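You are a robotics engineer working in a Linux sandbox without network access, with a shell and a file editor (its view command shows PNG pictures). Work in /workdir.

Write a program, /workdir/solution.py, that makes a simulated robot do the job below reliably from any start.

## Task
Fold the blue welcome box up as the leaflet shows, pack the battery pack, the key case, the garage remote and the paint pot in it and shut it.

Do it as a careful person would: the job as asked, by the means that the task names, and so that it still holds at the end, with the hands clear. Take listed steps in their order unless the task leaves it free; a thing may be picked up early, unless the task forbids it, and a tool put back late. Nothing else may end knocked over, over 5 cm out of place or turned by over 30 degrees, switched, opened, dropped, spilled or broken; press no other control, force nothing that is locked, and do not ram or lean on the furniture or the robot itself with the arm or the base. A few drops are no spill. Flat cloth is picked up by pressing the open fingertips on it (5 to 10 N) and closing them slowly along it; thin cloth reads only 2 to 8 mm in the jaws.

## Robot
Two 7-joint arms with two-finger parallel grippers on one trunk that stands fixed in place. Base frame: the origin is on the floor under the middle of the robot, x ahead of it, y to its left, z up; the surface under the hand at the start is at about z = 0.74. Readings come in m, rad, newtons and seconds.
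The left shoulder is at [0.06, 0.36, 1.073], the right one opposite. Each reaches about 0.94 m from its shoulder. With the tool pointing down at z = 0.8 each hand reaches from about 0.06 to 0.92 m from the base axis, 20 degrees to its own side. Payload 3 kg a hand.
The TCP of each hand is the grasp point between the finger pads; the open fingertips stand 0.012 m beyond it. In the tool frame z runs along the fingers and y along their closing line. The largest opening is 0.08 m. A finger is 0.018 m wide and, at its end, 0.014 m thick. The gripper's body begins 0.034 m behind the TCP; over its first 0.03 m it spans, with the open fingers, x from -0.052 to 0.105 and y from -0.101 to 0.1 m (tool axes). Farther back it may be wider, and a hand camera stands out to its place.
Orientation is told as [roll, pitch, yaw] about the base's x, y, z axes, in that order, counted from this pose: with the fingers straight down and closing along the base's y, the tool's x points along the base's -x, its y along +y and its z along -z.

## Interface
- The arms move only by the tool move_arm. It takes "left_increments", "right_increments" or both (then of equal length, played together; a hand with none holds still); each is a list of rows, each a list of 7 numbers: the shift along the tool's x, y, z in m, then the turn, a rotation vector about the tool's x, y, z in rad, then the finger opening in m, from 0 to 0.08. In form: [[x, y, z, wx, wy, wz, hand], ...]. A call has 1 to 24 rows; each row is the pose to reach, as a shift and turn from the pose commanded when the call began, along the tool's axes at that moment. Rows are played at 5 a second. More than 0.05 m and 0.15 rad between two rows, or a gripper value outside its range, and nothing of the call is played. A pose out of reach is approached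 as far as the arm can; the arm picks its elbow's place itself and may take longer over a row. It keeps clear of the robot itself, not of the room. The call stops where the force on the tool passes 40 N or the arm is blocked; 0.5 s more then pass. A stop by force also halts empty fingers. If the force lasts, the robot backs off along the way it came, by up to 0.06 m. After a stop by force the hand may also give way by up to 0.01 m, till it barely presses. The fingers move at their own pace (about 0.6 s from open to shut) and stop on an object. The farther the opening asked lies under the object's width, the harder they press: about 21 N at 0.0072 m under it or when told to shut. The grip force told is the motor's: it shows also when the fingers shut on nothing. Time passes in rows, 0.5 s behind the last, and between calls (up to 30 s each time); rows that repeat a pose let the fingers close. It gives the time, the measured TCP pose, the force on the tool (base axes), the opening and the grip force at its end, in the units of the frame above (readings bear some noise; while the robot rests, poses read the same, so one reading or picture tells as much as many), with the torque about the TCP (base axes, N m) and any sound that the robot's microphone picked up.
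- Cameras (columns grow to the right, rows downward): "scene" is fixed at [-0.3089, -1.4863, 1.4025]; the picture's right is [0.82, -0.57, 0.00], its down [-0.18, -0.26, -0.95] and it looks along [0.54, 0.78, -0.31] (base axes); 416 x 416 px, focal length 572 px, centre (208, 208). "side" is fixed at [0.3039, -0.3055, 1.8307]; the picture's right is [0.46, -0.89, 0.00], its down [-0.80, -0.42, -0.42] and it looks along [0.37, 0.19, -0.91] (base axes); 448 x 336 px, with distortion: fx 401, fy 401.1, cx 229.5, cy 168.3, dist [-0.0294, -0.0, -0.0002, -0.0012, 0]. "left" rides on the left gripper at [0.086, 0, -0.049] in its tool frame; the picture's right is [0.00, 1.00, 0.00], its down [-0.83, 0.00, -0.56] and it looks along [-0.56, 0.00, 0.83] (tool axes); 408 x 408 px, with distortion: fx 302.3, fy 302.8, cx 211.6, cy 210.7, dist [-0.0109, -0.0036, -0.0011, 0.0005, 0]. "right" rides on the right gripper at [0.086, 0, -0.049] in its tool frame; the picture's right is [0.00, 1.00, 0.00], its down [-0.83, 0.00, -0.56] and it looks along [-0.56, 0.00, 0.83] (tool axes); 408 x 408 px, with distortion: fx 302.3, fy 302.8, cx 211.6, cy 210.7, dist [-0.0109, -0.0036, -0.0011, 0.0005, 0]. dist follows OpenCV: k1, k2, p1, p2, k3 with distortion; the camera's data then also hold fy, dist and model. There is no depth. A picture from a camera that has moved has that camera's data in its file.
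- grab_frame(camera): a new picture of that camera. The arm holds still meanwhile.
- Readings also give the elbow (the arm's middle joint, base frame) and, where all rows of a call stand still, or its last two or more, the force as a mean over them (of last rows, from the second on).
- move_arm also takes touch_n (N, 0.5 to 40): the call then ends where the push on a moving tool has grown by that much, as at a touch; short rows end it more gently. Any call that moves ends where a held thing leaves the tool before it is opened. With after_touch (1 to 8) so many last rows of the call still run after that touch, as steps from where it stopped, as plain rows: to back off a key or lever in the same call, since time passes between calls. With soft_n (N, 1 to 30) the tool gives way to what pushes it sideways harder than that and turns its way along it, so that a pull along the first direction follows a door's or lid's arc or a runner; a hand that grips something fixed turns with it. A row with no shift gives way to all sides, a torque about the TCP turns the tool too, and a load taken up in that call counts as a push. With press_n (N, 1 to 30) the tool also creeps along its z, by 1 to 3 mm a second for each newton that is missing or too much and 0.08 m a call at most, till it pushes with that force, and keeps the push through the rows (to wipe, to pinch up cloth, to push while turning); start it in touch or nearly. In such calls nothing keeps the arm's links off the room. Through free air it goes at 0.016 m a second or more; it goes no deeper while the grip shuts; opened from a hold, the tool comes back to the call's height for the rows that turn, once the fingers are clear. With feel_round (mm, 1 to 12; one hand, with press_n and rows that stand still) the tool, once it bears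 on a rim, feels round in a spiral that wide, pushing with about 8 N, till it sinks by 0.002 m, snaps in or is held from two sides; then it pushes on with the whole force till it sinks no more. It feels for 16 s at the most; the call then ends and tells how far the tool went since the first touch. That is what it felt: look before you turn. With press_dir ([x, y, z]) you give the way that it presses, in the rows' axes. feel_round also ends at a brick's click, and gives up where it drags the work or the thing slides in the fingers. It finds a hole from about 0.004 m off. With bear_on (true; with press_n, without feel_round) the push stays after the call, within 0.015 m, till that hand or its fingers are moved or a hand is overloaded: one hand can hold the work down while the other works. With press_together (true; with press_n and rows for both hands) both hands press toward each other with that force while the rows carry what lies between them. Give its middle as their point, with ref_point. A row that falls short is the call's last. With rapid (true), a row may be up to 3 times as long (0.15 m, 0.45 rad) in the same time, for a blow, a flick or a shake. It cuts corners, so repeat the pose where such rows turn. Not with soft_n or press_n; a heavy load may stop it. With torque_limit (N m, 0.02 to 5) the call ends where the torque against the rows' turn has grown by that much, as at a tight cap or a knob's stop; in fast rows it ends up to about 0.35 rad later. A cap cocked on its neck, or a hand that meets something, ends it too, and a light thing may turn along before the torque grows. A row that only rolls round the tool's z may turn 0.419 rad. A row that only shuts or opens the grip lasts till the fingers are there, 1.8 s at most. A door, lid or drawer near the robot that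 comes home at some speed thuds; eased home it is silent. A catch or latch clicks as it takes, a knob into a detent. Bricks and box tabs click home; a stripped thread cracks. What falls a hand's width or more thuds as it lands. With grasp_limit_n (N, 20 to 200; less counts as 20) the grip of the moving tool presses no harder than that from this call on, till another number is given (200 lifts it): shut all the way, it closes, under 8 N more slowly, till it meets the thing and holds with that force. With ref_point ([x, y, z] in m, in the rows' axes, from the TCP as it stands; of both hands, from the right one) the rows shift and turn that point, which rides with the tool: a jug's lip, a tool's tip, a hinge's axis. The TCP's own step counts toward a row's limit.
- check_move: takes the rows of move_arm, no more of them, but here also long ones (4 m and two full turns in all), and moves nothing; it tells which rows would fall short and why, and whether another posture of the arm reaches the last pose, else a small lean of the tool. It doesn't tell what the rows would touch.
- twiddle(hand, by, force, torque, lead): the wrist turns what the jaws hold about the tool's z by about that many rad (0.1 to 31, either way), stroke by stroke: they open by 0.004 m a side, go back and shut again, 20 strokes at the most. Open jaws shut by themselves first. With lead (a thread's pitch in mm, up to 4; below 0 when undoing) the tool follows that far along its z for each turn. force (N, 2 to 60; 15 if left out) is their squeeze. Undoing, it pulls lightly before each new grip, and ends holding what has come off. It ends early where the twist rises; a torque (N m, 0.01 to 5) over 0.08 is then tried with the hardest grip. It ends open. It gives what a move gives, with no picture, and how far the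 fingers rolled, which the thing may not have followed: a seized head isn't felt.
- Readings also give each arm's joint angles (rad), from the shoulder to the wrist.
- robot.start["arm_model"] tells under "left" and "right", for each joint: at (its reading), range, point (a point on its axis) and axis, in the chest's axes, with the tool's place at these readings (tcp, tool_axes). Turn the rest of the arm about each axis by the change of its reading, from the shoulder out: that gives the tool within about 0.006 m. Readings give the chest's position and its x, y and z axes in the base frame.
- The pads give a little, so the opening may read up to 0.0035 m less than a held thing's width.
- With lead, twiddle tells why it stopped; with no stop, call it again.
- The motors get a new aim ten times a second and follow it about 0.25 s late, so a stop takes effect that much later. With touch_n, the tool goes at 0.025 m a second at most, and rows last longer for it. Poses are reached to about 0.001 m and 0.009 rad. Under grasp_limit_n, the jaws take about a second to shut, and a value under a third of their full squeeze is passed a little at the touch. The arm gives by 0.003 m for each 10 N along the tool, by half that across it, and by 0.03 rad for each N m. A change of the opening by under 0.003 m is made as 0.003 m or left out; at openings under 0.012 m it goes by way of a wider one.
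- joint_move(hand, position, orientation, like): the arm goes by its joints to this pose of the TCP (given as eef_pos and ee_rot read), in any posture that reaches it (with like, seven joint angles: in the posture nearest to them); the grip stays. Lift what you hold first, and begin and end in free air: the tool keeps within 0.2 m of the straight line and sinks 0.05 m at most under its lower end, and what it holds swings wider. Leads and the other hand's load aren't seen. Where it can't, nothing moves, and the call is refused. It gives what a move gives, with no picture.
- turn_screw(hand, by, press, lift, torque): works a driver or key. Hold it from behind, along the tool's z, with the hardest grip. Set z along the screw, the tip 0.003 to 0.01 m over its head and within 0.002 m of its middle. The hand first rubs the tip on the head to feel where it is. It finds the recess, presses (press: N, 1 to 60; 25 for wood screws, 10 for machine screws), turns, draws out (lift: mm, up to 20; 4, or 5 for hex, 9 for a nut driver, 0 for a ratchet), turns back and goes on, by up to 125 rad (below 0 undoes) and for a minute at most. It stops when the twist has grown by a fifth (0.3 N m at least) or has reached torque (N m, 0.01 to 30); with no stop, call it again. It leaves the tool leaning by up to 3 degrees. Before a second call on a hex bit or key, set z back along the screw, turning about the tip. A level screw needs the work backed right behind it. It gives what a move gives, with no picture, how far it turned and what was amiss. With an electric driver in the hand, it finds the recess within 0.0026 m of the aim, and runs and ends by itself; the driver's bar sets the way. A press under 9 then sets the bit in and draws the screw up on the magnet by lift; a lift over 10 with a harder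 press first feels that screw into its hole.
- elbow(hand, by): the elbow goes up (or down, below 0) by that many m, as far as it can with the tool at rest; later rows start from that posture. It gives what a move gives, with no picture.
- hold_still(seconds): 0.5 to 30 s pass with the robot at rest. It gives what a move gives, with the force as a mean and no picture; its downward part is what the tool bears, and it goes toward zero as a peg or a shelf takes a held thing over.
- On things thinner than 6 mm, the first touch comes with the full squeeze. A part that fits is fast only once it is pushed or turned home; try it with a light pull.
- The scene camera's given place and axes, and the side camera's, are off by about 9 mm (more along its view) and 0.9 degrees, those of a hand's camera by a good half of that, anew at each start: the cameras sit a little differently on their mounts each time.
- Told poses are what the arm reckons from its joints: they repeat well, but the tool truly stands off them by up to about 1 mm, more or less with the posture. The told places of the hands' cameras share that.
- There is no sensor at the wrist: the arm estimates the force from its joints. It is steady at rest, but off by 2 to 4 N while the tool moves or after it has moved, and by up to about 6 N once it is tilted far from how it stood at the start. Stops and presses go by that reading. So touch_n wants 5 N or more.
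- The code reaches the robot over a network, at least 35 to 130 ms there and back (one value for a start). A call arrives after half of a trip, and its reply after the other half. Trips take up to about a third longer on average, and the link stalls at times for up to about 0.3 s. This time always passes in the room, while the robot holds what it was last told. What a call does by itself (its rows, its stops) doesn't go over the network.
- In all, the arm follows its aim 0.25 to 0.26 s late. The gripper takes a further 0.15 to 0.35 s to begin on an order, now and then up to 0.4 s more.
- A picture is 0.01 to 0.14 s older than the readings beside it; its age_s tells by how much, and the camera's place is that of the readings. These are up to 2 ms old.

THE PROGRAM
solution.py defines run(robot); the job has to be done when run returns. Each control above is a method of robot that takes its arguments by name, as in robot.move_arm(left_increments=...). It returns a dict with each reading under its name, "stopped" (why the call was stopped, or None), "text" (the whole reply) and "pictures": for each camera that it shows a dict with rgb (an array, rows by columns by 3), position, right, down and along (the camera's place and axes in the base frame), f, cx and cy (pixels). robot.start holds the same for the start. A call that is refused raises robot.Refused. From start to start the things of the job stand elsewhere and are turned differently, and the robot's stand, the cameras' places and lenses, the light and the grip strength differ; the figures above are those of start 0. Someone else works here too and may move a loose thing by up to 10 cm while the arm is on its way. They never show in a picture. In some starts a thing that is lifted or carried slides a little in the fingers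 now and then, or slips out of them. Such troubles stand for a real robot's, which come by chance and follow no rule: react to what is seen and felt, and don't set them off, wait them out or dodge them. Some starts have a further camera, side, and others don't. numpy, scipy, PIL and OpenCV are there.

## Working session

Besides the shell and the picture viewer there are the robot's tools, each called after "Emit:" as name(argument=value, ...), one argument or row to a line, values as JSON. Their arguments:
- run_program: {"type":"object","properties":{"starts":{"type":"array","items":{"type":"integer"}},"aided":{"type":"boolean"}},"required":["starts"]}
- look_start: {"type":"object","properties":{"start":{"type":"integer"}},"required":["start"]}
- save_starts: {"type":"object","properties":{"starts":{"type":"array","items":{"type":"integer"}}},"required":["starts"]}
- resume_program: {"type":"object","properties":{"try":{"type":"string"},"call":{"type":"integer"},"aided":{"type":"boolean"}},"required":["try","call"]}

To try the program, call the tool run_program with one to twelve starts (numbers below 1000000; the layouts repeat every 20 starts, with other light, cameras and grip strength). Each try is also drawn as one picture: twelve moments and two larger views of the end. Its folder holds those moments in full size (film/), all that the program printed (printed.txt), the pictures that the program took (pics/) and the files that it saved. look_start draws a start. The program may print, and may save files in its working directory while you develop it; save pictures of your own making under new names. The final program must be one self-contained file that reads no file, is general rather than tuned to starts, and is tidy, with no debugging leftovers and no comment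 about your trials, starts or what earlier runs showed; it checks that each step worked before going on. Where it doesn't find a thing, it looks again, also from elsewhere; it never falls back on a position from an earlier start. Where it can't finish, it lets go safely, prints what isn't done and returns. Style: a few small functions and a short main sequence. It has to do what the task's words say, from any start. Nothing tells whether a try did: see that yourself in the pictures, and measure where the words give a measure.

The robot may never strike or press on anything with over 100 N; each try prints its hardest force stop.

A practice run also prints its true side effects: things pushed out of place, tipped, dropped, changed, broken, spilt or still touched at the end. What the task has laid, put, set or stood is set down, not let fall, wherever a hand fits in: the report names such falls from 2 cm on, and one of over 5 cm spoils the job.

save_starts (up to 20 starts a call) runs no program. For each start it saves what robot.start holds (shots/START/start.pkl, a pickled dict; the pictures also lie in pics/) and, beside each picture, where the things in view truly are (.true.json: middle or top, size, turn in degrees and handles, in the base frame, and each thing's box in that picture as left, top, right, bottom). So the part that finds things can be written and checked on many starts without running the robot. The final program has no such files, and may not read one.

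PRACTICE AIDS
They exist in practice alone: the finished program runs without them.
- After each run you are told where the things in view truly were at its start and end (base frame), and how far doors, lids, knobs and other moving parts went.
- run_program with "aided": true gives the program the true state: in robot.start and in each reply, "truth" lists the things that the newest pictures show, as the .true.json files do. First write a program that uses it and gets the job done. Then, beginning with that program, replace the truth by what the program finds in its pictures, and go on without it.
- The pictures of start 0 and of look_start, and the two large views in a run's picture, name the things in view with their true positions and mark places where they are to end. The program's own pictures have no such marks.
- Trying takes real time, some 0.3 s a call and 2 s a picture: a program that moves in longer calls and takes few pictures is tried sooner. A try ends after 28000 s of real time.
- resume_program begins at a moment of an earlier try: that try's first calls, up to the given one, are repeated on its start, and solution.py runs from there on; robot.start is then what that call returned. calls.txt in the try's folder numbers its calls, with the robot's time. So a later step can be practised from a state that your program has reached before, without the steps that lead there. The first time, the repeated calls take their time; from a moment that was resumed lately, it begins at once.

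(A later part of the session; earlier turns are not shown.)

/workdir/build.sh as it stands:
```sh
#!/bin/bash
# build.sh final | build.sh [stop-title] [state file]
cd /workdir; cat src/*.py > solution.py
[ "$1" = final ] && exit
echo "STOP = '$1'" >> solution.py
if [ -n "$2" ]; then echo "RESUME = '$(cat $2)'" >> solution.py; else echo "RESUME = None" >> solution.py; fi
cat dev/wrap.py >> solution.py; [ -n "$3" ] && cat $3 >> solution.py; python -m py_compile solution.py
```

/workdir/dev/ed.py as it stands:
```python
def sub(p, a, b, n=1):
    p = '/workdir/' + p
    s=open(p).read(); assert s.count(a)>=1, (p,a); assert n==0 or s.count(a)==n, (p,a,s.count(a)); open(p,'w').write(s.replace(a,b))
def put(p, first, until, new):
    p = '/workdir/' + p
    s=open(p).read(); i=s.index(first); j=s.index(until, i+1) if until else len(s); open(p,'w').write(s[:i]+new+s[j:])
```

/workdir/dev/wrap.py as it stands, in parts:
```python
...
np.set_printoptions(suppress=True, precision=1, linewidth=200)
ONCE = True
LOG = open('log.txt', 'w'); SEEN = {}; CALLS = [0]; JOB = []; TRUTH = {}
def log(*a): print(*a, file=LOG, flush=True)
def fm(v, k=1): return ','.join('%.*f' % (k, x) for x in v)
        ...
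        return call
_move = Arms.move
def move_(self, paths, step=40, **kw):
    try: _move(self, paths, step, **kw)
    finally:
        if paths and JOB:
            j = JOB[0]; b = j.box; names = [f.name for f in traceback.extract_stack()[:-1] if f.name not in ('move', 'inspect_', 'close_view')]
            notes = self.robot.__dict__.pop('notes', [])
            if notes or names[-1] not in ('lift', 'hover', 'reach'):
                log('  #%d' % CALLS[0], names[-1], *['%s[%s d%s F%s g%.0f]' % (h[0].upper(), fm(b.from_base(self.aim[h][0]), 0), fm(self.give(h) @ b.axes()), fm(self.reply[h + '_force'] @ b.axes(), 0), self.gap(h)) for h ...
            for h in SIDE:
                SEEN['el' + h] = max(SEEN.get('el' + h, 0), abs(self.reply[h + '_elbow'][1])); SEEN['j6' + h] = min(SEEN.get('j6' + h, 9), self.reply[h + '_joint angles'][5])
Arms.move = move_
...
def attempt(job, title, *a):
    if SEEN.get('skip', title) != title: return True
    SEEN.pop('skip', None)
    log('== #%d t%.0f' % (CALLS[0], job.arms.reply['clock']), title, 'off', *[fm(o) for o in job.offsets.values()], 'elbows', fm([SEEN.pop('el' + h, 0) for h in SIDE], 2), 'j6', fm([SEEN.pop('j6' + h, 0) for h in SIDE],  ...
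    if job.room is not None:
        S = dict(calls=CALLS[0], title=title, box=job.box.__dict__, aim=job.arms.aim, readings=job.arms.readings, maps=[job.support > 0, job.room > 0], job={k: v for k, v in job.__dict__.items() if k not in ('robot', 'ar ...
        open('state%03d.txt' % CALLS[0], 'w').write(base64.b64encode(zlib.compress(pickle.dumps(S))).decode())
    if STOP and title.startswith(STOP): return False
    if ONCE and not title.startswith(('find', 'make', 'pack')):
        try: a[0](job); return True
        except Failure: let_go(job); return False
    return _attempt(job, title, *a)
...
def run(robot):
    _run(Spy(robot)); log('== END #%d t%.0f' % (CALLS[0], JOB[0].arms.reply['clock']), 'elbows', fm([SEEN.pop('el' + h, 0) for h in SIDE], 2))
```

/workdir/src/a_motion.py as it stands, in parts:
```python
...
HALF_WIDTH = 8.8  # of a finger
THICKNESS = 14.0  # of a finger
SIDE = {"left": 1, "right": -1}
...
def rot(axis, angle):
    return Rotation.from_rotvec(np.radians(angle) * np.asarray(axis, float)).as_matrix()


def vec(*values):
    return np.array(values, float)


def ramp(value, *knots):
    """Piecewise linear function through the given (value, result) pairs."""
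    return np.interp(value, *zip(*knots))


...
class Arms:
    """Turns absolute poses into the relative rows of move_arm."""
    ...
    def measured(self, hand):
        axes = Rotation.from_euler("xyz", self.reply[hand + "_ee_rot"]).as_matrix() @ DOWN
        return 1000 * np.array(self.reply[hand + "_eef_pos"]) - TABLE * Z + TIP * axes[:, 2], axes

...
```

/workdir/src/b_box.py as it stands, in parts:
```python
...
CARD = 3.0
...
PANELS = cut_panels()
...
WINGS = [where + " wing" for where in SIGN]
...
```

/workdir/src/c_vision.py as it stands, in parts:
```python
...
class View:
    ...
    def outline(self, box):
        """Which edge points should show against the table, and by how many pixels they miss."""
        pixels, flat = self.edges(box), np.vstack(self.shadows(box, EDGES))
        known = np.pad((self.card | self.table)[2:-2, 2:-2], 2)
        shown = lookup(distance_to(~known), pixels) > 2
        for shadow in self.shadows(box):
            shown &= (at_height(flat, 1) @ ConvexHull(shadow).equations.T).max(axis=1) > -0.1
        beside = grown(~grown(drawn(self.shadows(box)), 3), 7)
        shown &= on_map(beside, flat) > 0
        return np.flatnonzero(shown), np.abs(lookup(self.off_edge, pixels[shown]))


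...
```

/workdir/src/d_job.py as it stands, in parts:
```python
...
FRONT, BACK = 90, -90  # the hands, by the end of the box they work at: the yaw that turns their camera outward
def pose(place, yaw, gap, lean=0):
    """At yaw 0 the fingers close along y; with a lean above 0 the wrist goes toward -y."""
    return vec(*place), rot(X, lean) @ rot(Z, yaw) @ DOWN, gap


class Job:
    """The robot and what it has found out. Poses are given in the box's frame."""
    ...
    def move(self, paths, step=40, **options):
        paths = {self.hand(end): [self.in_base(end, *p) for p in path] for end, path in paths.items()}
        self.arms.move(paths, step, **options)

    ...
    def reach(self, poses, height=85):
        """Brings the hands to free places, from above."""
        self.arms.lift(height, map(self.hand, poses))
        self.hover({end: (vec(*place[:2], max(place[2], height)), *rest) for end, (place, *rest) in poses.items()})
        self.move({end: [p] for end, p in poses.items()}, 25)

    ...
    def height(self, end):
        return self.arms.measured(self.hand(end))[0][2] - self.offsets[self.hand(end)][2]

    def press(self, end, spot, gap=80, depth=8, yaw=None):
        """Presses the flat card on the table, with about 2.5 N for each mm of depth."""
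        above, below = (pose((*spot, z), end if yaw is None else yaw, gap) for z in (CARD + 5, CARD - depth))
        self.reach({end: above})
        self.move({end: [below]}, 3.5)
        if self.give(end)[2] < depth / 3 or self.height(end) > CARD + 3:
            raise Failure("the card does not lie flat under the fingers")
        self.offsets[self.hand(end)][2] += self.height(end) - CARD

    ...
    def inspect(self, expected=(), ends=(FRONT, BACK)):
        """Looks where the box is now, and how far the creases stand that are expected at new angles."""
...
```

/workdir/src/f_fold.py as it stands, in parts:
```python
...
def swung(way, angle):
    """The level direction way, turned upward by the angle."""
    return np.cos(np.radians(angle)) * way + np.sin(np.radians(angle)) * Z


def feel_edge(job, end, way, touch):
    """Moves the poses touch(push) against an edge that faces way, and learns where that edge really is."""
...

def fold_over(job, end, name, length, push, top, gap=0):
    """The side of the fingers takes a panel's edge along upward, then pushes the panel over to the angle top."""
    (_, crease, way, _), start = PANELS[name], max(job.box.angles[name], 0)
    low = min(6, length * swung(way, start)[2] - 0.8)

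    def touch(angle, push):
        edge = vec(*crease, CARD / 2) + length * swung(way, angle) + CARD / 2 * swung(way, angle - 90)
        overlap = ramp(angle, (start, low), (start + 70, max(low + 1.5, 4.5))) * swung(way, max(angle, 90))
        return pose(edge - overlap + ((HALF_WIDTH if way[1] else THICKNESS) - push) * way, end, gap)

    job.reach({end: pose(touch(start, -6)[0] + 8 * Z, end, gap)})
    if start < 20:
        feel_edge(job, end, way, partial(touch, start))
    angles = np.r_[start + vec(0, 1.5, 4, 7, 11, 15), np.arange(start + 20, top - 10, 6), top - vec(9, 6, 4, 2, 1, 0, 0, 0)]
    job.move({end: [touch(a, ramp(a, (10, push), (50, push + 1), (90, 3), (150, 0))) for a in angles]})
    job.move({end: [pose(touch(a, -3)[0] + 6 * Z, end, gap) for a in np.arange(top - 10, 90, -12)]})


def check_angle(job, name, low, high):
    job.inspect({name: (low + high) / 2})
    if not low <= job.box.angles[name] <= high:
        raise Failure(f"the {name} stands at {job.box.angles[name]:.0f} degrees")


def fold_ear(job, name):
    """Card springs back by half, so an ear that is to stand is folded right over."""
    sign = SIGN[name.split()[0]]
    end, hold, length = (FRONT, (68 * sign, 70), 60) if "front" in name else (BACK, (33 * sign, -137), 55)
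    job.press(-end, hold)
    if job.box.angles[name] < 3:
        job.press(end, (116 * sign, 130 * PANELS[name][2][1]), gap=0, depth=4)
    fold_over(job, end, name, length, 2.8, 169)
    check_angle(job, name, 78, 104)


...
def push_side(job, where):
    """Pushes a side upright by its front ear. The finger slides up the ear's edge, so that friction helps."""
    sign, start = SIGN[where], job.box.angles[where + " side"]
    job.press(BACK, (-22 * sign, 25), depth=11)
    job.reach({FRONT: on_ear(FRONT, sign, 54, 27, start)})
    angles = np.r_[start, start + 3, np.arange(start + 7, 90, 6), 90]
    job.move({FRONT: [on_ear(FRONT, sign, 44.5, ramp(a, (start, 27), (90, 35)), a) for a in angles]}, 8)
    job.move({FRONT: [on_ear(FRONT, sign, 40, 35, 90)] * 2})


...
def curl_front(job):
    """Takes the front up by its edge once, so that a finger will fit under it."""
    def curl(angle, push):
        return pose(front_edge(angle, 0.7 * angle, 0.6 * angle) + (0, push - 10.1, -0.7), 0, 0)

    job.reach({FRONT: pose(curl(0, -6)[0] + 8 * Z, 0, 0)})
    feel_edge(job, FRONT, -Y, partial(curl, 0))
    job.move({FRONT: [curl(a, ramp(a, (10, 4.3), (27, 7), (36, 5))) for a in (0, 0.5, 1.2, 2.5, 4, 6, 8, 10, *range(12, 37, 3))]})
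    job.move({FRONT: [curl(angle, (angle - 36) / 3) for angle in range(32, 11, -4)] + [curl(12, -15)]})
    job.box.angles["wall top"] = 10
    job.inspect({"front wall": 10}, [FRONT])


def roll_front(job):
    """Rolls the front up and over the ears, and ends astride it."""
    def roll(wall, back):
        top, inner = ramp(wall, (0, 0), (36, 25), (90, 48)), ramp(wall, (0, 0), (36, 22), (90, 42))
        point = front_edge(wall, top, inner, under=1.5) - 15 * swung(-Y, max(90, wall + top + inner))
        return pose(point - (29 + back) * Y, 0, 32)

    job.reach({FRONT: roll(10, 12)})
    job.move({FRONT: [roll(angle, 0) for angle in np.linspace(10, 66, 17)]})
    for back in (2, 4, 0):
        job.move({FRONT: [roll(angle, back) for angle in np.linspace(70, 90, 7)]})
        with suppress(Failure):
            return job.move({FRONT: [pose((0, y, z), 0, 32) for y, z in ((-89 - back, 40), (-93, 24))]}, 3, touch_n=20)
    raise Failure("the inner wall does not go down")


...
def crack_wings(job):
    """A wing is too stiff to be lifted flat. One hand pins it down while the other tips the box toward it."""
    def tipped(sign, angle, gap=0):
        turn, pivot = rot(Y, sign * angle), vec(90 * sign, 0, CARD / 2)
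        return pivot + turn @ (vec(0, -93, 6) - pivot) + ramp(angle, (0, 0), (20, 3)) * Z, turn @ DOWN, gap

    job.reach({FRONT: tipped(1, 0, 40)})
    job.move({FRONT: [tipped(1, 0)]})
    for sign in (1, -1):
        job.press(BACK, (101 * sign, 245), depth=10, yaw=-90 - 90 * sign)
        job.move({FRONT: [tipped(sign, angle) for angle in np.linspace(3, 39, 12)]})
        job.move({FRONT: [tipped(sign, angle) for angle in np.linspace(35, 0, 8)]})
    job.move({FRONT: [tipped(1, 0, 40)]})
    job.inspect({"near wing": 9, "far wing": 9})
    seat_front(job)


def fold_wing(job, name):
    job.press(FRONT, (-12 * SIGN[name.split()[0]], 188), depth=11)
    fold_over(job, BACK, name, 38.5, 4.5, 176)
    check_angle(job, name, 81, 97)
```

```bash
cd /workdir && python - <<'E'
exec(open('dev/ed.py').read())
sub('src/c_vision.py','ConvexHull(shadow)','ConvexHull(shadow, qhull_options="QJ")')
sub('src/d_job.py','def press(self, end, spot, gap=80, depth=8, yaw=None):','def press(self, end, spot, gap=80, depth=8, yaw=None, lean=0):')
sub('src/d_job.py','end if yaw is None else yaw, gap) for z in (CARD + 5, CARD - depth))','end if yaw is None else yaw, gap, lean) for z in (level + 5, level - depth))')
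sub('src/d_job.py','''        above, below =''','''        level = CARD + HALF_WIDTH * abs(np.radians(lean))
        above, below =''')
sub('src/d_job.py','self.height(end) > CARD + 3','self.height(end) > level + 3')
sub('src/d_job.py','+= self.height(end) - CARD','+= self.height(end) - level')
sub('src/f_fold.py','job.press(-end, hold)','job.press(-end, hold, lean=-8 * np.sign(end))')
sub('src/f_fold.py','(-22 * sign, 25), depth=11)','(-22 * sign, 25), depth=11, lean=-8)')
put('src/f_fold.py','def fold_over','def check_angle','''def fold_over(job, end, name, length, push, top, gap=0, lean=0):
    """The side of the fingers takes a panel's edge along upward, then pushes the panel over to the angle top."""
    (_, crease, way, _), start = PANELS[name], max(job.box.angles[name] - 1, 0)
    low = min(6, length * swung(way, start)[2] - 0.8 + lean / 6)

    def touch(angle, push, above=0):
        edge = vec(*crease, CARD / 2) + length * swung(way, angle) + CARD / 2 * swung(way, angle - 90)
        overlap = ramp(angle, (start, low), (start + 70, max(low + 1.5, 4.5))) * swung(way, max(angle, 90))
        return pose(edge - overlap + ((HALF_WIDTH if way[1] else THICKNESS) - push) * way + above * Z, end, gap, lean)

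    job.reach({end: touch(start, -6, 8)})
    if start < 4:
        feel_edge(job, end, way, partial(touch, start))
    else:
        job.move({end: [touch(start, -6), touch(start, push)]}, 4)
    angles = np.r_[start + vec(0, 1.5, 4, 7, 11, 15), np.arange(start + 20, top - 10, 6), top - vec(9, 6, 4, 2, 1, 0, 0, 0)]
    job.move({end: [touch(a, ramp(a, (10, push), (50, 1.3 * push), (90, 3), (150, 0))) for a in angles]})
    job.move({end: [touch(a, -3, 6) for a in np.arange(top - 10, 90, -12)]})


''')
sub('src/f_fold.py','name, 38.5, 4.5, 176)','name, 38.5, 7, 176, lean=-13)')
sub('dev/wrap.py','''            for h in SIDE:
                SEEN['el' + h] = max(SEEN.get('el' + h, 0), abs(self.reply[h + '_elbow'][1])); SEEN''','''            A, B = (balls(self.robot.start['arm_model'][h], self.reply[h + '_joint angles']) for h in SIDE)
            SEEN['gap'] = min(SEEN.get('gap', (999, 0)), (int((np.linalg.norm(A[:, None, :3] - B[:, :3], axis=2) - A[:, 3:] - B[:, 3]).min()), CALLS[0]))
            SEEN['wall'] = max(SEEN.get('wall', (0, 0)), (int((A[:, 1] + A[:, 3]).max()), CALLS[0]))
            for h in SIDE:
                SEEN''')
sub('dev/wrap.py',"'elbows', fm([SEEN.pop('el' + h, 0) for h in SIDE], 2), 'j6', fm([SEEN.pop('j6' + h, 0) for h in SIDE], 2))","stats())")
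sub('dev/wrap.py',"'elbows', fm([SEEN.pop('el' + h, 0) for h in SIDE], 2))","stats())")
sub('dev/wrap.py','_move = Arms.move\n','''def stats(): return '| before: gap %d#%d wall %d#%d j6 ' % (*SEEN.pop('gap', (0, 0)), *SEEN.pop('wall', (0, 0))) + fm([SEEN.pop('j6' + h, 0) for h in SIDE], 2)
def balls(m, q):
    R, o, P, A = np.eye(3), np.zeros(3), [], []
    for at, p, a, v in zip(m['at'], m['point'], m['axis'], q):
        P.append(R @ (1000 * np.array(p)) + o); A.append(R @ a); T = rot(A[-1], np.degrees(v - at)); R = T @ R; o = P[-1] + T @ (o - P[-1])
    W, s, f = P[5], -A[5], A[4]
    L = [(W - 12 * s, W + 88 * s, 44), (W + 90 * s, W + 200 * f + 50 * s, 32), (W + 230 * f, W + 340 * f, 57), (P[3] - 50 * A[3], P[3] + 50 * A[3], 60), (P[6] + 10 * A[6], P[6] + 145 * A[6], 45)]
    return np.vstack([np.c_[np.linspace(a, b, 8), [r] * 8] for a, b, r in L])
_move = Arms.move
''')
E
./build.sh '' runs/043_start8/state232.txt
```

```text
(no output)
```

Emit:
resume_program(
  try="043_start8",
  call=232,
  aided=true,
)

```text
start 8: the program ran to its end; ended at 378 s after 18 calls; force stops 0; side effects: none; picture: runs/044_start8/film.png
truly, at the start (base frame, m): blue welcome box middle [0.51, -0.053, 0.741], turned 5.0 degrees; battery pack middle [0.555, 0.378, 0.748], turned 77.0 degrees; blue welcome box inside top [0.51, -0.052, 0.743], turned 5.0 degrees; key case middle [0.606, -0.316, 0.749], turned -86.0 degrees; garage remote middle [0.548, -0.416, 0.748], turned 29.0 degrees; paint pot middle [0.714, 0.418, 0.75], turned -119.0 degrees; blue welcome box lid middle [0.489, 0.182, 0.741], turned to 0.0 degrees (shut 90.0, open 0.0); blue welcome box right lid wing middle [0.595, 0.195, 0.741], turned to 0.0 degrees (shut 90.0, open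 0.0); blue welcome box lid flap middle [0.48, 0.293, 0.741], turned to 0.0 degrees (shut 90.0, open 0.0); blue welcome box left lid wing middle [0.384, 0.176, 0.741], turned to 0.0 degrees (shut 90.0, open 0.0); blue welcome box back wall middle [0.5, 0.067, 0.741], turned to -0.0 degrees (shut 90.0, open 0.0); blue welcome box inner wall middle [0.526, -0.228, 0.741], turned to 0.0 degrees (shut 90.0, open 0.0); blue welcome box right back ear middle [0.615, 0.077, 0.741], turned to 0.0 degrees (shut 90.0, open 0.0); blue welcome box wall top middle [0.524, -0.201, 0.741], turned to -0.0 degrees (shut 90.0, open 0.0); blue welcome box front wall middle [0.521, -0.174, 0.741], turned to -0.0 degrees (shut 90.0, open 0.0); blue welcome box left front ear middle [0.406, -0.186, 0.741], turned to -0.0 degrees (shut 90.0, open 0.0)
truly, at the end (base frame, m): blue welcome box middle [0.558, -0.091, 0.741], turned -2.0 degrees; battery pack middle [0.555, 0.378, 0.748], turned 77.0 degrees; blue welcome box inside top [0.558, -0.089, 0.743], turned -2.0 degrees; key case middle [0.659, -0.383, 0.749], turned -90.0 degrees; garage remote middle [0.548, -0.416, 0.748], turned 29.0 degrees; paint pot middle [0.714, 0.418, 0.75], turned -119.0 degrees; blue welcome box lid middle [0.565, 0.145, 0.741], turned to -0.0 degrees (shut 90.0, open 0.0); blue welcome box left lid wing middle [0.46, 0.152, 0.744], turned to 7.9 degrees (shut 90.0, open 0.0); blue welcome box back wall middle [0.562, 0.03, 0.741], turned to 0.0 degrees (shut 90.0, open 0.0); blue welcome box left back ear middle [0.496, 0.005, 0.766], turned to 88.7 degrees (shut 90.0, open 0.0); blue welcome box right back ear middle [0.626, 0.003, 0.766], turned to 83.5 degrees (shut 90.0, open 0.0); blue welcome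 box right lid wing middle [0.671, 0.145, 0.744], turned to 8.7 degrees (shut 90.0, open 0.0); blue welcome box lid flap middle [0.569, 0.247, 0.758], turned to 58.1 degrees (shut 90.0, open 0.0); blue welcome box left side middle [0.466, -0.088, 0.766], turned to 89.0 degrees (shut 90.0, open 0.0); blue welcome box right side middle [0.65, -0.094, 0.766], turned to 89.0 degrees (shut 90.0, open 0.0); blue welcome box wall top middle [0.555, -0.184, 0.79], turned to 88.1 degrees (shut 90.0, open 0.0)
truly, parts that move: blue welcome box lid turns from 90 (shut) to 0 (open) degrees: 0 at the start, -0.1 to 1.5 on the way, -0 at the end; blue welcome box right lid wing turns from 90 (shut) to 0 (open) degrees: 0 at the start, 0 to 35.8 on the way, 8.7 at the end; blue welcome box lid flap turns from 90 (shut) to 0 (open) degrees: 0 at the start, 0 to 111.9 on the way, 58.1 at the end; blue welcome box left lid wing turns from 90 (shut) to 0 (open) degrees: 0 at the start, 0 to 36.5 on the way, 7.9 at the end; blue welcome box back wall turns from 90 (shut) to 0 (open) degrees: -0 at the start, -0.1 to 0.1 on the way, 0 at the end; blue welcome box inner wall turns from 90 (shut) to 0 (open) degrees: 0 at the start, 0 to 93.9 on the way, 91.1 at the end; blue welcome box right back ear turns from 90 (shut) to 0 (open) degrees: 0 at the start, 0 to 83.5 on the way, 83.5 at the end; blue welcome box wall top turns from 90 (shut) to 0 (open) degrees: -0 at the start, -0 to 88.1 on the way, 88.1 at the end
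Not done: fold the near wing, fold the far wing, pack the battery pack, pack the key case, pack the garage remote, pack the paint pot, crease the back wall, shut the lid
```

```bash
cd /workdir && d=$(ls -d runs/* | tail -1); echo $d; cat $d/log.txt | grep -v " hover \| lift \| lower \| set_down\| pick_up" | cut -c1-170 | head -150
```

```text
runs/044_start8
== #232 t353 fold the near wing off 0.1,-1.0,0.0 0.2,-3.0,-0.9 | before: gap 0#0 wall 0#0 j6 0.00,0.00
  #236 press R[12,185,-9 d0.6,1.0,10.7 F-8,-7,22 g80] @551.8,-85.3,2.6
  #239 feel_edge L[-145,295,3 d0.0,0.1,0.4 F0,0,-0 g0]
  #240 feel_edge L[-143,295,3 d-0.4,0.2,0.5 F-0,0,-0 g0]
  #241 feel_edge L[-138,295,3 d0.0,0.2,0.4 F0,-1,-0 g0]
  #242 feel_edge L[-136,295,3 d-0.7,0.6,0.5 F-2,1,0 g0]
  #243 feel_edge L[-135,295,3 d-1.4,1.0,-0.2 F-3,1,2 g0]
  #244 feel_edge L[-133,295,3 d-1.7,1.0,-0.1 F-5,1,1 g0] @552.8,-84.9,2.5
  #245 feel_edge L[-132,295,3 d-2.8,1.0,-0.1 F-6,3,2 g0]
!! #246 stopped in row 1 (left hand): the arm was blocked (hand on something outside); the commanded pose is now the measured one
  #246 fold_over L[-134,296,3 d0.0,0.0,0.0 F0,-0,0 g0] @553.5,-85.4,2.2 stopped in row 1 (left hand): the arm was blocked (hand on something outside); the commanded pose 
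  #247 let_go L[-134,296,3 d0.5,-0.2,-0.0 F0,0,0 g46] @557.7,-90.8,-1.8
  #248 let_go R[15,186,2 d2.7,1.6,10.5 F-2,-1,3 g80]
== END #250 t378 | before: gap 64#234 wall 453#239 j6 -0.09,0.62
```

```bash
cd /workdir && grep -B2 "blocked" runs/0[0-3]*/log.txt | cut -c1-200 | head -30; tail -8 runs/044_start8/calls.txt | cut -c1-330; grep -h "d -\?[6-9]\.[0-9],\|d [-0-9.]*,-\?[6-9]\.\|d [-0-9.]*,-\?1[0-9]\." runs/0[0-3]*/log.txt | cut -c1-100 | head
```

```text
runs/021_start8/log.txt-open t293 57,220,158 d -0.3,0.7,-0.6 F 2,-2,-2 g60.2 
runs/021_start8/log.txt-off t294 57,272,198 d -0.7,-0.5,-0.1 F 1,-1,0 g60.2 
runs/021_start8/log.txt:in t298 -3,271,186 d 0.0,0.0,0.0 F 0,0,-1 g70.1  the left forearm leant on something, up to 26 N hardest press of base, trunk or arm so far: 41 N stopped in row 3 (left hand): 
runs/021_start8/log.txt:pinch t300 -8,271,182 d 0.0,0.0,0.0 F 2,-1,-2 g0.0  the left forearm leant on something, up to 49 N hardest press of base, trunk or arm so far: 47 N stopped in row 2 (left hand
243 370.4 s move_arm
244 371.1 s move_arm
245 371.9 s move_arm
246 372.6 s move_arm
247 374.4 s move_arm
248 375.5 s move_arm
249 376.9 s move_arm
250 378.2 s move_arm
square t433 -0,106,38 d 1.3,7.9,-0.5 F -1,22,6 g79.7 bw=88 lbe=90.4 l=91 rbe=90.4 | box [0.522, -0.0
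square t434 -0,104,38 d 1.6,8.5,-0.4 F -2,23,8 g79.7 bw=88.8 l=90.2 lf=1.7 rbe=90 wt=89.4
table [0.4, -8.3, 19.2] t421 0,268,-5 d 1.2,-6.4,8.0 F -0,-8,19 g79.9 | box [0.523, -0.051, 0.741] 6
table [1.7, -9.1, 17.8] t422 -0,276,-5 d 1.9,-6.1,8.0 F 1,-9,18 g79.9 | box [0.523, -0.044, 0.741] 6
```

```bash
cd /workdir && grep -A1 "#246" runs/044_start8/log.txt | cut -c1-500; grep -n "hover\|reach" runs/044_start8/log.txt | cut -c1-200; cat runs/044_start8/printed.txt | cut -c1-300; grep -h "blocked" runs/021_start8/log.txt | cut -c60-500
```

```text
!! #246 stopped in row 1 (left hand): the arm was blocked (hand on something outside); the commanded pose is now the measured one
  #246 fold_over L[-134,296,3 d0.0,0.0,0.0 F0,-0,0 g0] @553.5,-85.4,2.2 stopped in row 1 (left hand): the arm was blocked (hand on something outside); the commanded pose is now the measured one
  #247 let_go L[-134,296,3 d0.5,-0.2,-0.0 F0,0,0 g46] @557.7,-90.8,-1.8
3:  #234 hover R[12,185,84 d0.3,0.4,0.1 F-1,-1,0 g80] llw=8 rbe=84 rlw=9
Not done: fold the near wing, fold the far wing, pack the battery pack, pack the key case, pack the garage remote, pack the paint pot, crease the back wall, shut the lid
orearm leant on something, up to 26 N hardest press of base, trunk or arm so far: 41 N stopped in row 3 (left hand): the arm was blocked (forearm on something outside); the commanded pose is now the measured one
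t forearm leant on something, up to 49 N hardest press of base, trunk or arm so far: 47 N stopped in row 2 (left hand): the arm was blocked (forearm on something outside); the commanded pose is now the measured one
```

```bash
cd /workdir && python - <<'E'
exec(open('dev/ed.py').read())
sub('src/h_main.py','''        with suppress(Failure):
            arms.move({hand: [(*arms.measured(hand), np.clip(width + 12, 46, 80))] * 3})''','''        if width > 1.5:
            with suppress(Failure):
                arms.move({hand: [(*arms.measured(hand), np.clip(width + 12, 46, 80))] * 3})''')
sub('src/f_fold.py','''    job.inspect({"near wing": 9, "far wing": 9})
''','''    job.box.angles.update(dict.fromkeys(WINGS, 8))
    job.inspect()
''')
sub('src/f_fold.py','''    job.box.angles["wall top"] = 10
    job.inspect({"front wall": 10}, [FRONT])''','''    job.box.angles["wall top"] = 8
    job.inspect({"front wall": 10}, [FRONT])''')
E
cat > tmp/x.py <<'E'
def _run(robot):
    job = Job(robot); job.box.place = vec(551.4, -85.5, 2.7)
    job.press(FRONT, (12, 188), depth=11)
    for lean in (-13, 0):
        for pushes in ([2, 4, 6, 8, 10, 12], [6, 12]):
            job.reach({BACK: pose((-146, 296, 3), BACK, 0, lean)})
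            for p in pushes:
                with suppress(Failure): job.move({BACK: [pose((-139.5 + p, 296, 3), BACK, 0, lean)] * 3})
            log(fm(job.arms.reply['left_joint angles'], 2))
            job.move({BACK: [pose((-146, 296, 3), BACK, 0, lean)]})
            job.inspect(ends=[BACK])
E
./build.sh '' runs/043_start8/state232.txt tmp/x.py
```

```text
(no output)
```

Emit:
resume_program(
  try="043_start8",
  call=232,
  aided=true,
)

```text
start 8: the program ran to its end; ended at 410 s after 48 calls; force stops 0; side effects: hb box lid is still touched; picture: runs/045_start8/film.png
truly, at the start (base frame, m): blue welcome box middle [0.51, -0.053, 0.741], turned 5.0 degrees; battery pack middle [0.555, 0.378, 0.748], turned 77.0 degrees; blue welcome box inside top [0.51, -0.052, 0.743], turned 5.0 degrees; key case middle [0.606, -0.316, 0.749], turned -86.0 degrees; garage remote middle [0.548, -0.416, 0.748], turned 29.0 degrees; paint pot middle [0.714, 0.418, 0.75], turned -119.0 degrees; blue welcome box lid middle [0.489, 0.182, 0.741], turned to 0.0 degrees (shut 90.0, open 0.0); blue welcome box right lid wing middle [0.595, 0.195, 0.741], turned to 0.0 degrees (shut 90.0, open 0.0); blue welcome box lid flap middle [0.48, 0.293, 0.741], turned to 0.0 degrees (shut 90.0, open 0.0); blue welcome box left lid wing middle [0.384, 0.176, 0.741], turned to 0.0 degrees (shut 90.0, open 0.0); blue welcome box back wall middle [0.5, 0.067, 0.741], turned to -0.0 degrees (shut 90.0, open 0.0); blue welcome box inner wall middle [0.526, -0.228, 0.741], turned to 0.0 degrees (shut 90.0, open 0.0); blue welcome box right back ear middle [0.615, 0.077, 0.741], turned to 0.0 degrees (shut 90.0, open 0.0); blue welcome box wall top middle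 [0.524, -0.201, 0.741], turned to -0.0 degrees (shut 90.0, open 0.0); blue welcome box front wall middle [0.521, -0.174, 0.741], turned to -0.0 degrees (shut 90.0, open 0.0); blue welcome box left front ear middle [0.406, -0.186, 0.741], turned to -0.0 degrees (shut 90.0, open 0.0)
truly, at the end (base frame, m): blue welcome box middle [0.544, -0.088, 0.742], turned -1.0 degrees; battery pack middle [0.555, 0.378, 0.748], turned 77.0 degrees; blue welcome box inside top [0.544, -0.087, 0.743], turned -1.0 degrees; key case middle [0.659, -0.383, 0.749], turned -90.0 degrees; garage remote middle [0.548, -0.416, 0.748], turned 29.0 degrees; paint pot middle [0.714, 0.418, 0.75], turned -119.0 degrees; blue welcome box lid middle [0.551, 0.148, 0.741], turned to 0.1 degrees (shut 90.0, open 0.0); blue welcome box back wall middle [0.548, 0.032, 0.741], turned to -0.1 degrees (shut 90.0, open 0.0); blue welcome box right lid wing middle [0.656, 0.148, 0.744], turned to 8.7 degrees (shut 90.0, open 0.0); blue welcome box right back ear middle [0.612, 0.006, 0.766], turned to 83.5 degrees (shut 90.0, open 0.0); blue welcome box left back ear middle [0.482, 0.007, 0.766], turned to 88.7 degrees (shut 90.0, open 0.0); blue welcome box left lid wing middle [0.445, 0.154, 0.744], turned to 8.8 degrees (shut 90.0, open 0.0); blue welcome box lid flap middle [0.553, 0.249, 0.758], turned to 58.1 degrees (shut 90.0, open 0.0); blue welcome box right side middle [0.636, -0.091, 0.766], turned to 89.0 degrees (shut 90.0, open 0.0); blue welcome box left side middle [0.453, -0.086, 0.766], turned to 89.0 degrees (shut 90.0, open 0.0); blue welcome box inner wall middle [0.542, -0.178, 0.766], turned to 91.1 degrees (shut 90.0, open 0.0)
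truly, parts that move: blue welcome box lid turns from 90 (shut) to 0 (open) degrees: 0 at the start, 0 to 0.1 on the way, 0.1 at the end; blue welcome box right lid wing turns from 90 (shut) to 0 (open) degrees: 0 at the start, 0 to 8.7 on the way, 8.7 at the end; blue welcome box lid flap turns from 90 (shut) to 0 (open) degrees: 0 at the start, 0 to 58.1 on the way, 58.1 at the end; blue welcome box left lid wing turns from 90 (shut) to 0 (open) degrees: 0 at the start, 0 to 9.5 on the way, 8.8 at the end; blue welcome box back wall turns from 90 (shut) to 0 (open) degrees: -0 at the start, -0.1 to -0 on the way, -0.1 at the end; blue welcome box inner wall turns from 90 (shut) to 0 (open) degrees: 0 at the start, 0 to 91.1 on the way, 91.1 at the end; blue welcome box right back ear turns from 90 (shut) to 0 (open) degrees: 0 at the start, 0 to 83.5 on the way, 83.5 at the end; blue welcome box wall top turns from 90 (shut) to 0 (open) degrees: -0 at the start, -0 to 88.1 on the way, 88.1 at the end
```

```bash
cd /workdir && d=$(ls -d runs/* | tail -1); echo $d; cat $d/log.txt | grep -v " hover \| lift \| lower \| set_down\| pick_up" | cut -c1-130 | head -150
```

```text
runs/045_start8
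  #236 press R[12,185,-9 d1.3,0.8,10.7 F-7,-5,20 g80] @552.0,-85.5,2.8
  #239 _run L[-137,295,3 d-1.0,1.0,0.5 F-3,1,0 g0]
  #240 _run L[-135,295,3 d-1.8,1.2,-0.3 F-5,2,1 g0] llw=7
  #241 _run L[-133,295,3 d-2.6,1.4,-0.7 F-7,3,2 g0]
  #242 _run L[-131,295,3 d-3.2,1.6,-0.0 F-9,5,3 g0] @552.9,-85.5,2.4
  #243 _run L[-129,295,3 d-4.0,1.8,-0.1 F-9,4,2 g0]
  #244 _run L[-127,295,3 d-4.3,1.9,-0.6 F-10,4,2 g0] @553.0,-86.2,1.9
-0.14,0.43,0.58,2.71,0.75,-0.04,-1.90
  #245 _run L[-146,295,3 d0.2,0.6,-0.2 F1,1,-0 g0] llw=8
 FIT #249 True 551.9,-84.6,1.9 err -0.9,1.6,-0.0 108/136 fw=86 wt=86 iw=94(91) lf=58(58) ls=90(89) lfe=86 lbe=85(89) rs=92(89) rfe
  #252 _run L[-133,295,3 d-3.8,0.7,-0.5 F-8,2,2 g0] @552.6,-85.8,1.7
  #253 _run L[-127,295,3 d-4.0,1.5,-0.6 F-11,7,4 g0] @549.5,-87.8,0.2
-0.17,0.43,0.57,2.72,0.63,-0.03,-1.82
  #254 _run L[-146,295,3 d-0.2,0.4,0.3 F0,-1,-1 g0] llw=10
 FIT #258 True 549.5,-86.0,0.6 err 0.0,1.7,0.3 106/131 fw=86 wt=86 iw=94(91) lf=58(58) ls=90(89) lfe=86 lbe=85(89) rs=92(89) rfe=8
  #261 _run L[-137,295,3 d-0.8,-0.2,-0.3 F-2,0,1 g0]
  #262 _run L[-135,295,3 d-1.7,-0.3,-0.3 F-5,0,2 g0]
  #263 _run L[-133,295,3 d-2.8,0.3,-0.6 F-8,0,3 g0]
  #264 _run L[-131,295,3 d-4.1,0.4,-0.9 F-9,2,3 g0] llw=8
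  #265 _run L[-129,295,3 d-4.1,1.3,-0.6 F-11,2,2 g0] @547.8,-87.6,-0.5
  #266 _run L[-127,295,3 d-4.4,1.3,-1.1 F-12,4,2 g0] @546.8,-88.6,-1.0
0.01,0.39,0.24,2.66,-0.72,0.15,-0.62
  #267 _run L[-146,295,3 d0.9,-0.4,0.1 F0,-0,-0 g0] llw=9
 FIT #271 True 546.7,-86.5,-0.2 err 0.3,1.3,0.6 104/129 fw=86 wt=86 iw=94(91) lf=58(58) ls=89(89) lfe=86 lbe=85(89) rs=92(89) rfe=
  #273 reach L[-146,295,3 d-0.2,-0.0,-0.6 F-0,1,-0 g0] @546.2,-87.8,-0.7
  #274 _run L[-133,295,3 d-2.3,0.3,-0.7 F-6,2,-0 g0]
  #275 _run L[-127,295,3 d-4.7,1.4,-1.5 F-12,5,1 g0] llw=8 @544.7,-88.7,-1.6
-0.04,0.40,0.27,2.65,-0.78,0.15,-0.59
  #276 _run L[-146,295,3 d0.6,0.1,-0.1 F1,1,-1 g0] llw=9
 FIT #280 True 543.6,-86.7,-1.2 err -1.0,1.8,0.3 103/131 fw=86 wt=86 iw=94(91) lf=58(58) ls=89(89) lfe=86 lbe=85(89) rs=92(89) rfe
== END #280 t410 | before: gap 63#234 wall 464#279 j6 -0.10,0.62
```

```bash
cd /workdir
./build.sh '' runs/043_start8/state208.txt
```

```text
(no output)
```

Emit:
resume_program(
  try="043_start8",
  call=208,
  aided=true,
)

```text
start 8: the program ran to its end; ended at 553 s after 151 calls; force stops 0; side effects: none; picture: runs/046_start8/film.png
truly, at the start (base frame, m): blue welcome box middle [0.51, -0.053, 0.741], turned 5.0 degrees; battery pack middle [0.555, 0.378, 0.748], turned 77.0 degrees; blue welcome box inside top [0.51, -0.052, 0.743], turned 5.0 degrees; key case middle [0.606, -0.316, 0.749], turned -86.0 degrees; garage remote middle [0.548, -0.416, 0.748], turned 29.0 degrees; paint pot middle [0.714, 0.418, 0.75], turned -119.0 degrees; blue welcome box lid middle [0.489, 0.182, 0.741], turned to 0.0 degrees (shut 90.0, open 0.0); blue welcome box right lid wing middle [0.595, 0.195, 0.741], turned to 0.0 degrees (shut 90.0, open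 0.0); blue welcome box lid flap middle [0.48, 0.293, 0.741], turned to 0.0 degrees (shut 90.0, open 0.0); blue welcome box left lid wing middle [0.384, 0.176, 0.741], turned to 0.0 degrees (shut 90.0, open 0.0); blue welcome box back wall middle [0.5, 0.067, 0.741], turned to -0.0 degrees (shut 90.0, open 0.0); blue welcome box inner wall middle [0.526, -0.228, 0.741], turned to 0.0 degrees (shut 90.0, open 0.0); blue welcome box right back ear middle [0.615, 0.077, 0.741], turned to 0.0 degrees (shut 90.0, open 0.0); blue welcome box wall top middle [0.524, -0.201, 0.741], turned to -0.0 degrees (shut 90.0, open 0.0); blue welcome box front wall middle [0.521, -0.174, 0.741], turned to -0.0 degrees (shut 90.0, open 0.0); blue welcome box left front ear middle [0.406, -0.186, 0.741], turned to -0.0 degrees (shut 90.0, open 0.0)
truly, at the end (base frame, m): blue welcome box middle [0.553, -0.088, 0.741], turned 2.0 degrees; battery pack middle [0.513, -0.047, 0.751], turned 93.0 degrees; blue welcome box inside top [0.553, -0.087, 0.743], turned 2.0 degrees; paint pot middle [0.513, -0.121, 0.753], turned -116.0 degrees; blue welcome box wall top middle [0.557, -0.182, 0.79], turned to 87.2 degrees (shut 90.0, open 0.0); blue welcome box front wall middle [0.557, -0.185, 0.766], turned to 89.4 degrees (shut 90.0, open 0.0); blue welcome box inner wall middle [0.557, -0.178, 0.766], turned to 91.9 degrees (shut 90.0, open 0.0); blue welcome box lid flap middle [0.557, -0.173, 0.768], turned to 86.4 degrees (shut 90.0, open 0.0); blue welcome box lid middle [0.553, -0.081, 0.788], turned to 93.3 degrees (shut 90.0, open 0.0); blue welcome box left lid wing middle [0.466, -0.088, 0.769], turned to 90.3 degrees (shut 90.0, open 0.0); blue welcome box right lid wing middle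 [0.639, -0.08, 0.769], turned to 91.2 degrees (shut 90.0, open 0.0); blue welcome box left side middle [0.461, -0.092, 0.766], turned to 89.3 degrees (shut 90.0, open 0.0); blue welcome box right side middle [0.645, -0.084, 0.766], turned to 89.3 degrees (shut 90.0, open 0.0); blue welcome box back wall middle [0.549, 0.009, 0.766], turned to 87.4 degrees (shut 90.0, open 0.0); blue welcome box left back ear middle [0.484, 0.002, 0.766], turned to 89.5 degrees (shut 90.0, open 0.0); blue welcome box right back ear middle [0.614, 0.008, 0.766], turned to 89.5 degrees (shut 90.0, open 0.0)
truly, parts that move: blue welcome box lid turns from 90 (shut) to 0 (open) degrees: 0 at the start, -2.3 to 93.3 on the way, 93.3 at the end; blue welcome box right lid wing turns from 90 (shut) to 0 (open) degrees: 0 at the start, 0 to 172 on the way, 91.2 at the end; blue welcome box lid flap turns from 90 (shut) to 0 (open) degrees: 0 at the start, 0 to 111.9 on the way, 86.4 at the end; blue welcome box left lid wing turns from 90 (shut) to 0 (open) degrees: 0 at the start, 0 to 172 on the way, 90.3 at the end; blue welcome box back wall turns from 90 (shut) to 0 (open) degrees: -0 at the start, -0.1 to 90.5 on the way, 87.4 at the end; blue welcome box inner wall turns from 90 (shut) to 0 (open) degrees: 0 at the start, 0 to 94 on the way, 91.9 at the end; blue welcome box right back ear turns from 90 (shut) to 0 (open) degrees: 0 at the start, 0 to 90.1 on the way, 89.5 at the end; blue welcome box wall top turns from 90 (shut) to 0 (open) degrees: -0 at the start, -0 to 88.1 on the way, 87.2 at the end
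The box is folded, packed and shut.
```

```bash
cd /workdir && d=$(ls -d runs/* | tail -1); echo $d; cat $d/log.txt | grep -v " hover \| lift \| lower \| set_down\| pick_up" | tail -n +10| cut -c1-160 | head -150
```

```text
runs/046_start8
 FIT #228 True 549.5,-84.4,2.6  178/179 196/204 fw=86(89) wt=86(85) iw=94(94) lf=58(58) ls=88 lfe=86(90) lbe=87 llw=8(8) rs=89(89) rfe=87(90) rbe=88 rlw=9(9)
  #231 seat_front R[0,-94,38 d0.6,1.3,12.2 F-9,-2,31 g80] fw=90 iw=91 lfe=91 rfe=91 wt=88 @550.4,-85.5,2.8
  #232 seat_front R[0,-94,55 d-0.4,0.6,-0.2 F-2,-2,0 g80] fw=89 lfe=90 rfe=90
== #232 t354 fold the near wing off 0.1,-1.0,0.0 0.2,-3.0,-0.9 | before: gap 121#221 wall 440#211 j6 0.14,0.31
  #236 press R[12,185,-9 d1.0,0.9,10.9 F-9,-5,23 g80] @551.4,-85.3,2.8
  #239 fold_over L[-132,295,3 d-2.8,0.8,0.0 F-7,2,0 g0] @552.3,-84.7,2.5
  #241 fold_over L[-67,295,5 d2.0,0.1,2.6 F2,1,6 g0] llw=118 @552.4,-84.7,2.0 llw=172
  #242 fold_over L[-103,295,42 d0.2,0.2,-0.1 F1,1,-1 g0] llw=91
 FIT #247 True 551.0,-83.7,2.0  170/172 199/203 fw=86(89) wt=86(88) iw=94(91) lf=58(58) ls=88(89) lfe=85(90) lbe=86 llw=91(91) rs=89 rfe=87(90) rbe=88 rlw=9(9)
== #247 t382 fold the far wing off 0.1,-1.0,0.0 0.2,-3.0,-1.0 | before: gap 64#234 wall 465#242 j6 -0.07,0.62
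  #250 press R[-12,185,-9 d0.9,0.7,11.1 F-7,-7,23 g80]
  #253 fold_over L[132,295,3 d4.4,1.6,2.1 F11,1,2 g0] rlw=11 @554.0,-83.4,2.8
  #255 fold_over L[67,295,5 d0.3,0.5,2.6 F-1,-0,7 g0] rlw=124 rlw=172
  #256 fold_over L[103,295,42 d-0.2,-0.5,0.2 F2,1,0 g0] rlw=92
 FIT #261 True 552.7,-82.1,2.7  163/165 198/206 fw=86(89) wt=86(88) iw=94(91) lf=57(58) ls=88(89) lfe=85(90) lbe=86 llw=91(91) rs=89 rfe=87(90) rbe=86 rlw=92(92
== #261 t407 pack the battery pack off 0.1,-1.0,0.0 0.2,-3.0,-0.9 | before: gap 31#257 wall 513#257 j6 0.35,0.61
== #276 t427 pack the key case off 0.1,-1.0,0.0 0.2,-3.0,-0.9 | before: gap 140#270 wall 534#268 j6 0.32,0.70
== #291 t446 pack the garage remote off 0.1,-1.0,0.0 0.2,-3.0,-0.9 | before: gap 311#290 wall 445#290 j6 0.71,0.46
== #306 t465 pack the paint pot off 0.1,-1.0,0.0 0.2,-3.0,-0.9 | before: gap 248#305 wall 445#305 j6 0.71,0.27
== #321 t486 crease the back wall off 0.1,-1.0,0.0 0.2,-3.0,-0.9 | before: gap 44#316 wall 519#313 j6 0.61,0.71
  #324 crease_back L[0,327,18 d-0.6,-0.6,0.6 F1,-1,-1 g3] R[0,-96,24 d-0.0,0.8,-0.1 F-2,-1,1 g9] iw=93 lf=89 @551.9,-84.2,3.1
  #325 crease_back L[0,154,235 d-0.8,-0.0,0.0 F3,1,-2 g3] l=12 lf=50
  #326 crease_back L[0,316,78 d-0.5,0.3,0.3 F1,-0,-1 g40] l=-1 lf=58 @552.4,-84.5,2.8
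  #327 crease_back R[0,-96,24 d-0.0,0.3,-0.0 F-2,-1,1 g30] wt=86
 FIT #332 True 551.1,-83.7,2.7 err -1.3,0.8,-0.0 162/165 160/175 fw=88(89) wt=86(86) iw=94(93) bw=13 l=1(-1) lf=54(58) ls=89(89) lfe=85(90) lbe=86 llw=89(91) rs
  #335 seat_front R[0,-94,38 d0.3,1.4,12.2 F-12,-2,30 g80] fw=90 iw=92 lfe=91 rfe=91 wt=88
  #336 seat_front R[0,-94,55 d-0.1,0.0,0.6 F-1,-0,1 g80] fw=89 lfe=90 rfe=90
== #336 t512 shut the lid off 0.1,-1.0,0.0 0.2,-3.0,-0.9 | before: gap 128#325 wall 437#336 j6 0.29,0.38
  #341 swing_lid L[0,350,17 d0.3,0.2,-0.1 F1,1,-1 g14] l=-2 lf=63 @552.4,-85.5,2.8
  #343 swing_lid L[0,46,143 d0.0,0.0,-0.5 F1,1,-1 g70] R[0,-108,35 d0.2,0.4,-0.0 F-1,1,3 g80] bw=90 l=34 lf=58 l=39
  #344 swing_lid R[0,-203,99 d-0.4,-0.3,-0.2 F-1,-1,1 g80] lbe=90 rbe=90
  #345 swing_lid L[0,65,64 d-0.3,0.3,0.6 F1,-1,2 g71] l=65 @553.2,-87.5,2.7
  #346 tuck_flap L[0,66,55 d-0.2,-0.3,0.1 F1,2,0 g71] l=72 @552.4,-89.8,2.5
  #347 tuck_flap R[0,-119,89 d0.2,0.1,-0.0 F-1,-0,2 g80]
  #348 tuck_flap R[0,-89,69 d0.2,-1.2,-0.2 F-1,-3,2 g80] bw=86 l=78 lf=101
  #349 tuck_flap L[0,64,50 d-0.2,0.5,1.7 F1,2,2 g70] R[0,-96,55 d0.2,-0.5,-0.4 F-1,-1,2 g80] l=84 lf=91
  #350 tuck_flap L[0,63,49 d-0.2,0.3,1.0 F0,1,2 g71] bw=87 l=87
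  #351 tuck_flap R[0,-79,99 d0.5,-0.7,0.3 F-1,-2,2 g80]
  #352 tuck_flap R[0,-79,58 d0.2,-0.7,0.3 F-3,-0,2 g80] l=91 lf=88
  #353 tuck_flap R[0,-79,51 d0.7,-0.6,0.3 F-2,-1,3 g80] l=93 lf=87
  #354 tuck_flap L[0,77,55 d-0.1,-0.7,0.0 F1,-0,-1 g71]
 FIT #359 True 552.1,-86.6,2.2 err -0.9,1.6,-0.3 203/208 62/74 fw=88(89) wt=86(87) iw=94(92) bw=85(87) l=112(93) lf=87(86) ls=89(89) lfe=85(90) lbe=86 llw=90(90
== END #359 t553 | before: gap 84#351 wall 494#340 j6 0.28,0.34
```

View /workdir/runs/046_start8/film.png

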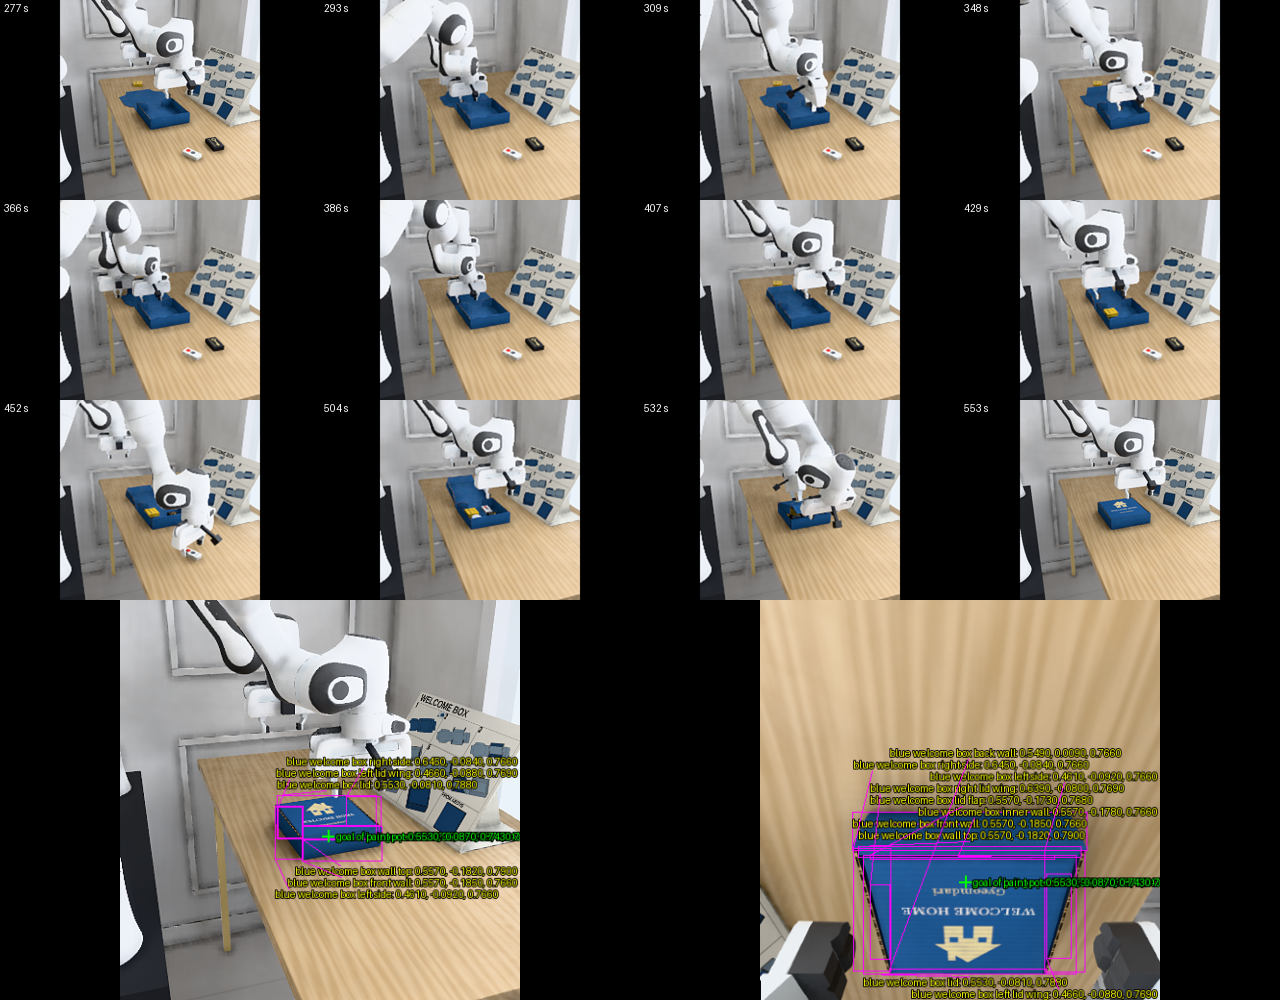

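```bash
cd /workdir
sed -i 's/^ONCE = True/ONCE = False/' dev/wrap.py; cat > dev/s.sh <<'E'
#!/bin/bash
# s.sh RUN : failures + compact step list
for d in /workdir/runs/$1_start*; do echo "--- $(basename $d) $(grep FIT $d/log.txt | sed -n '1p;$p' | awk '{printf "%s ", $4}')"
grep "^==\|^!!" $d/log.txt | awk '/^!!/{print "  [" t "]", substr($0,4,110)} /^==/{t=$0; sub(/ off .*/,"",t); sub(/^== /,"",t); sub(/ t[0-9]+/,"",t); sub(/ \|.*/,"",t); split($0,a,"before: "); split(a[2],b," "); split(b[2],g,"#"); split(b[4],w,"#"); split(b[6],j,","); if(g[2]>0){ if(mg==""||g[1]+0<mg){mg=g[1]+0;mgi=g[2]}; if(w[1]+0>mw){mw=w[1]+0;mwi=w[2]}; if(jl==""||j[1]+0<jl)jl=j[1]+0; if(jr==""||j[2]+0<jr)jr=j[2]+0}} END{print "  " t, "gap",mg "#" mgi,"wall",mw "#" mwi,"j6",jl,jr}'
grep -c leant $d/log.txt | grep -v "^0" | sed 's/^/  LEANT x/'; tail -1 $d/printed.txt | cut -c1-50 | sed 's/^/  /'; done
E
chmod +x dev/s.sh; ./build.sh ''
```

```text
(no output)
```

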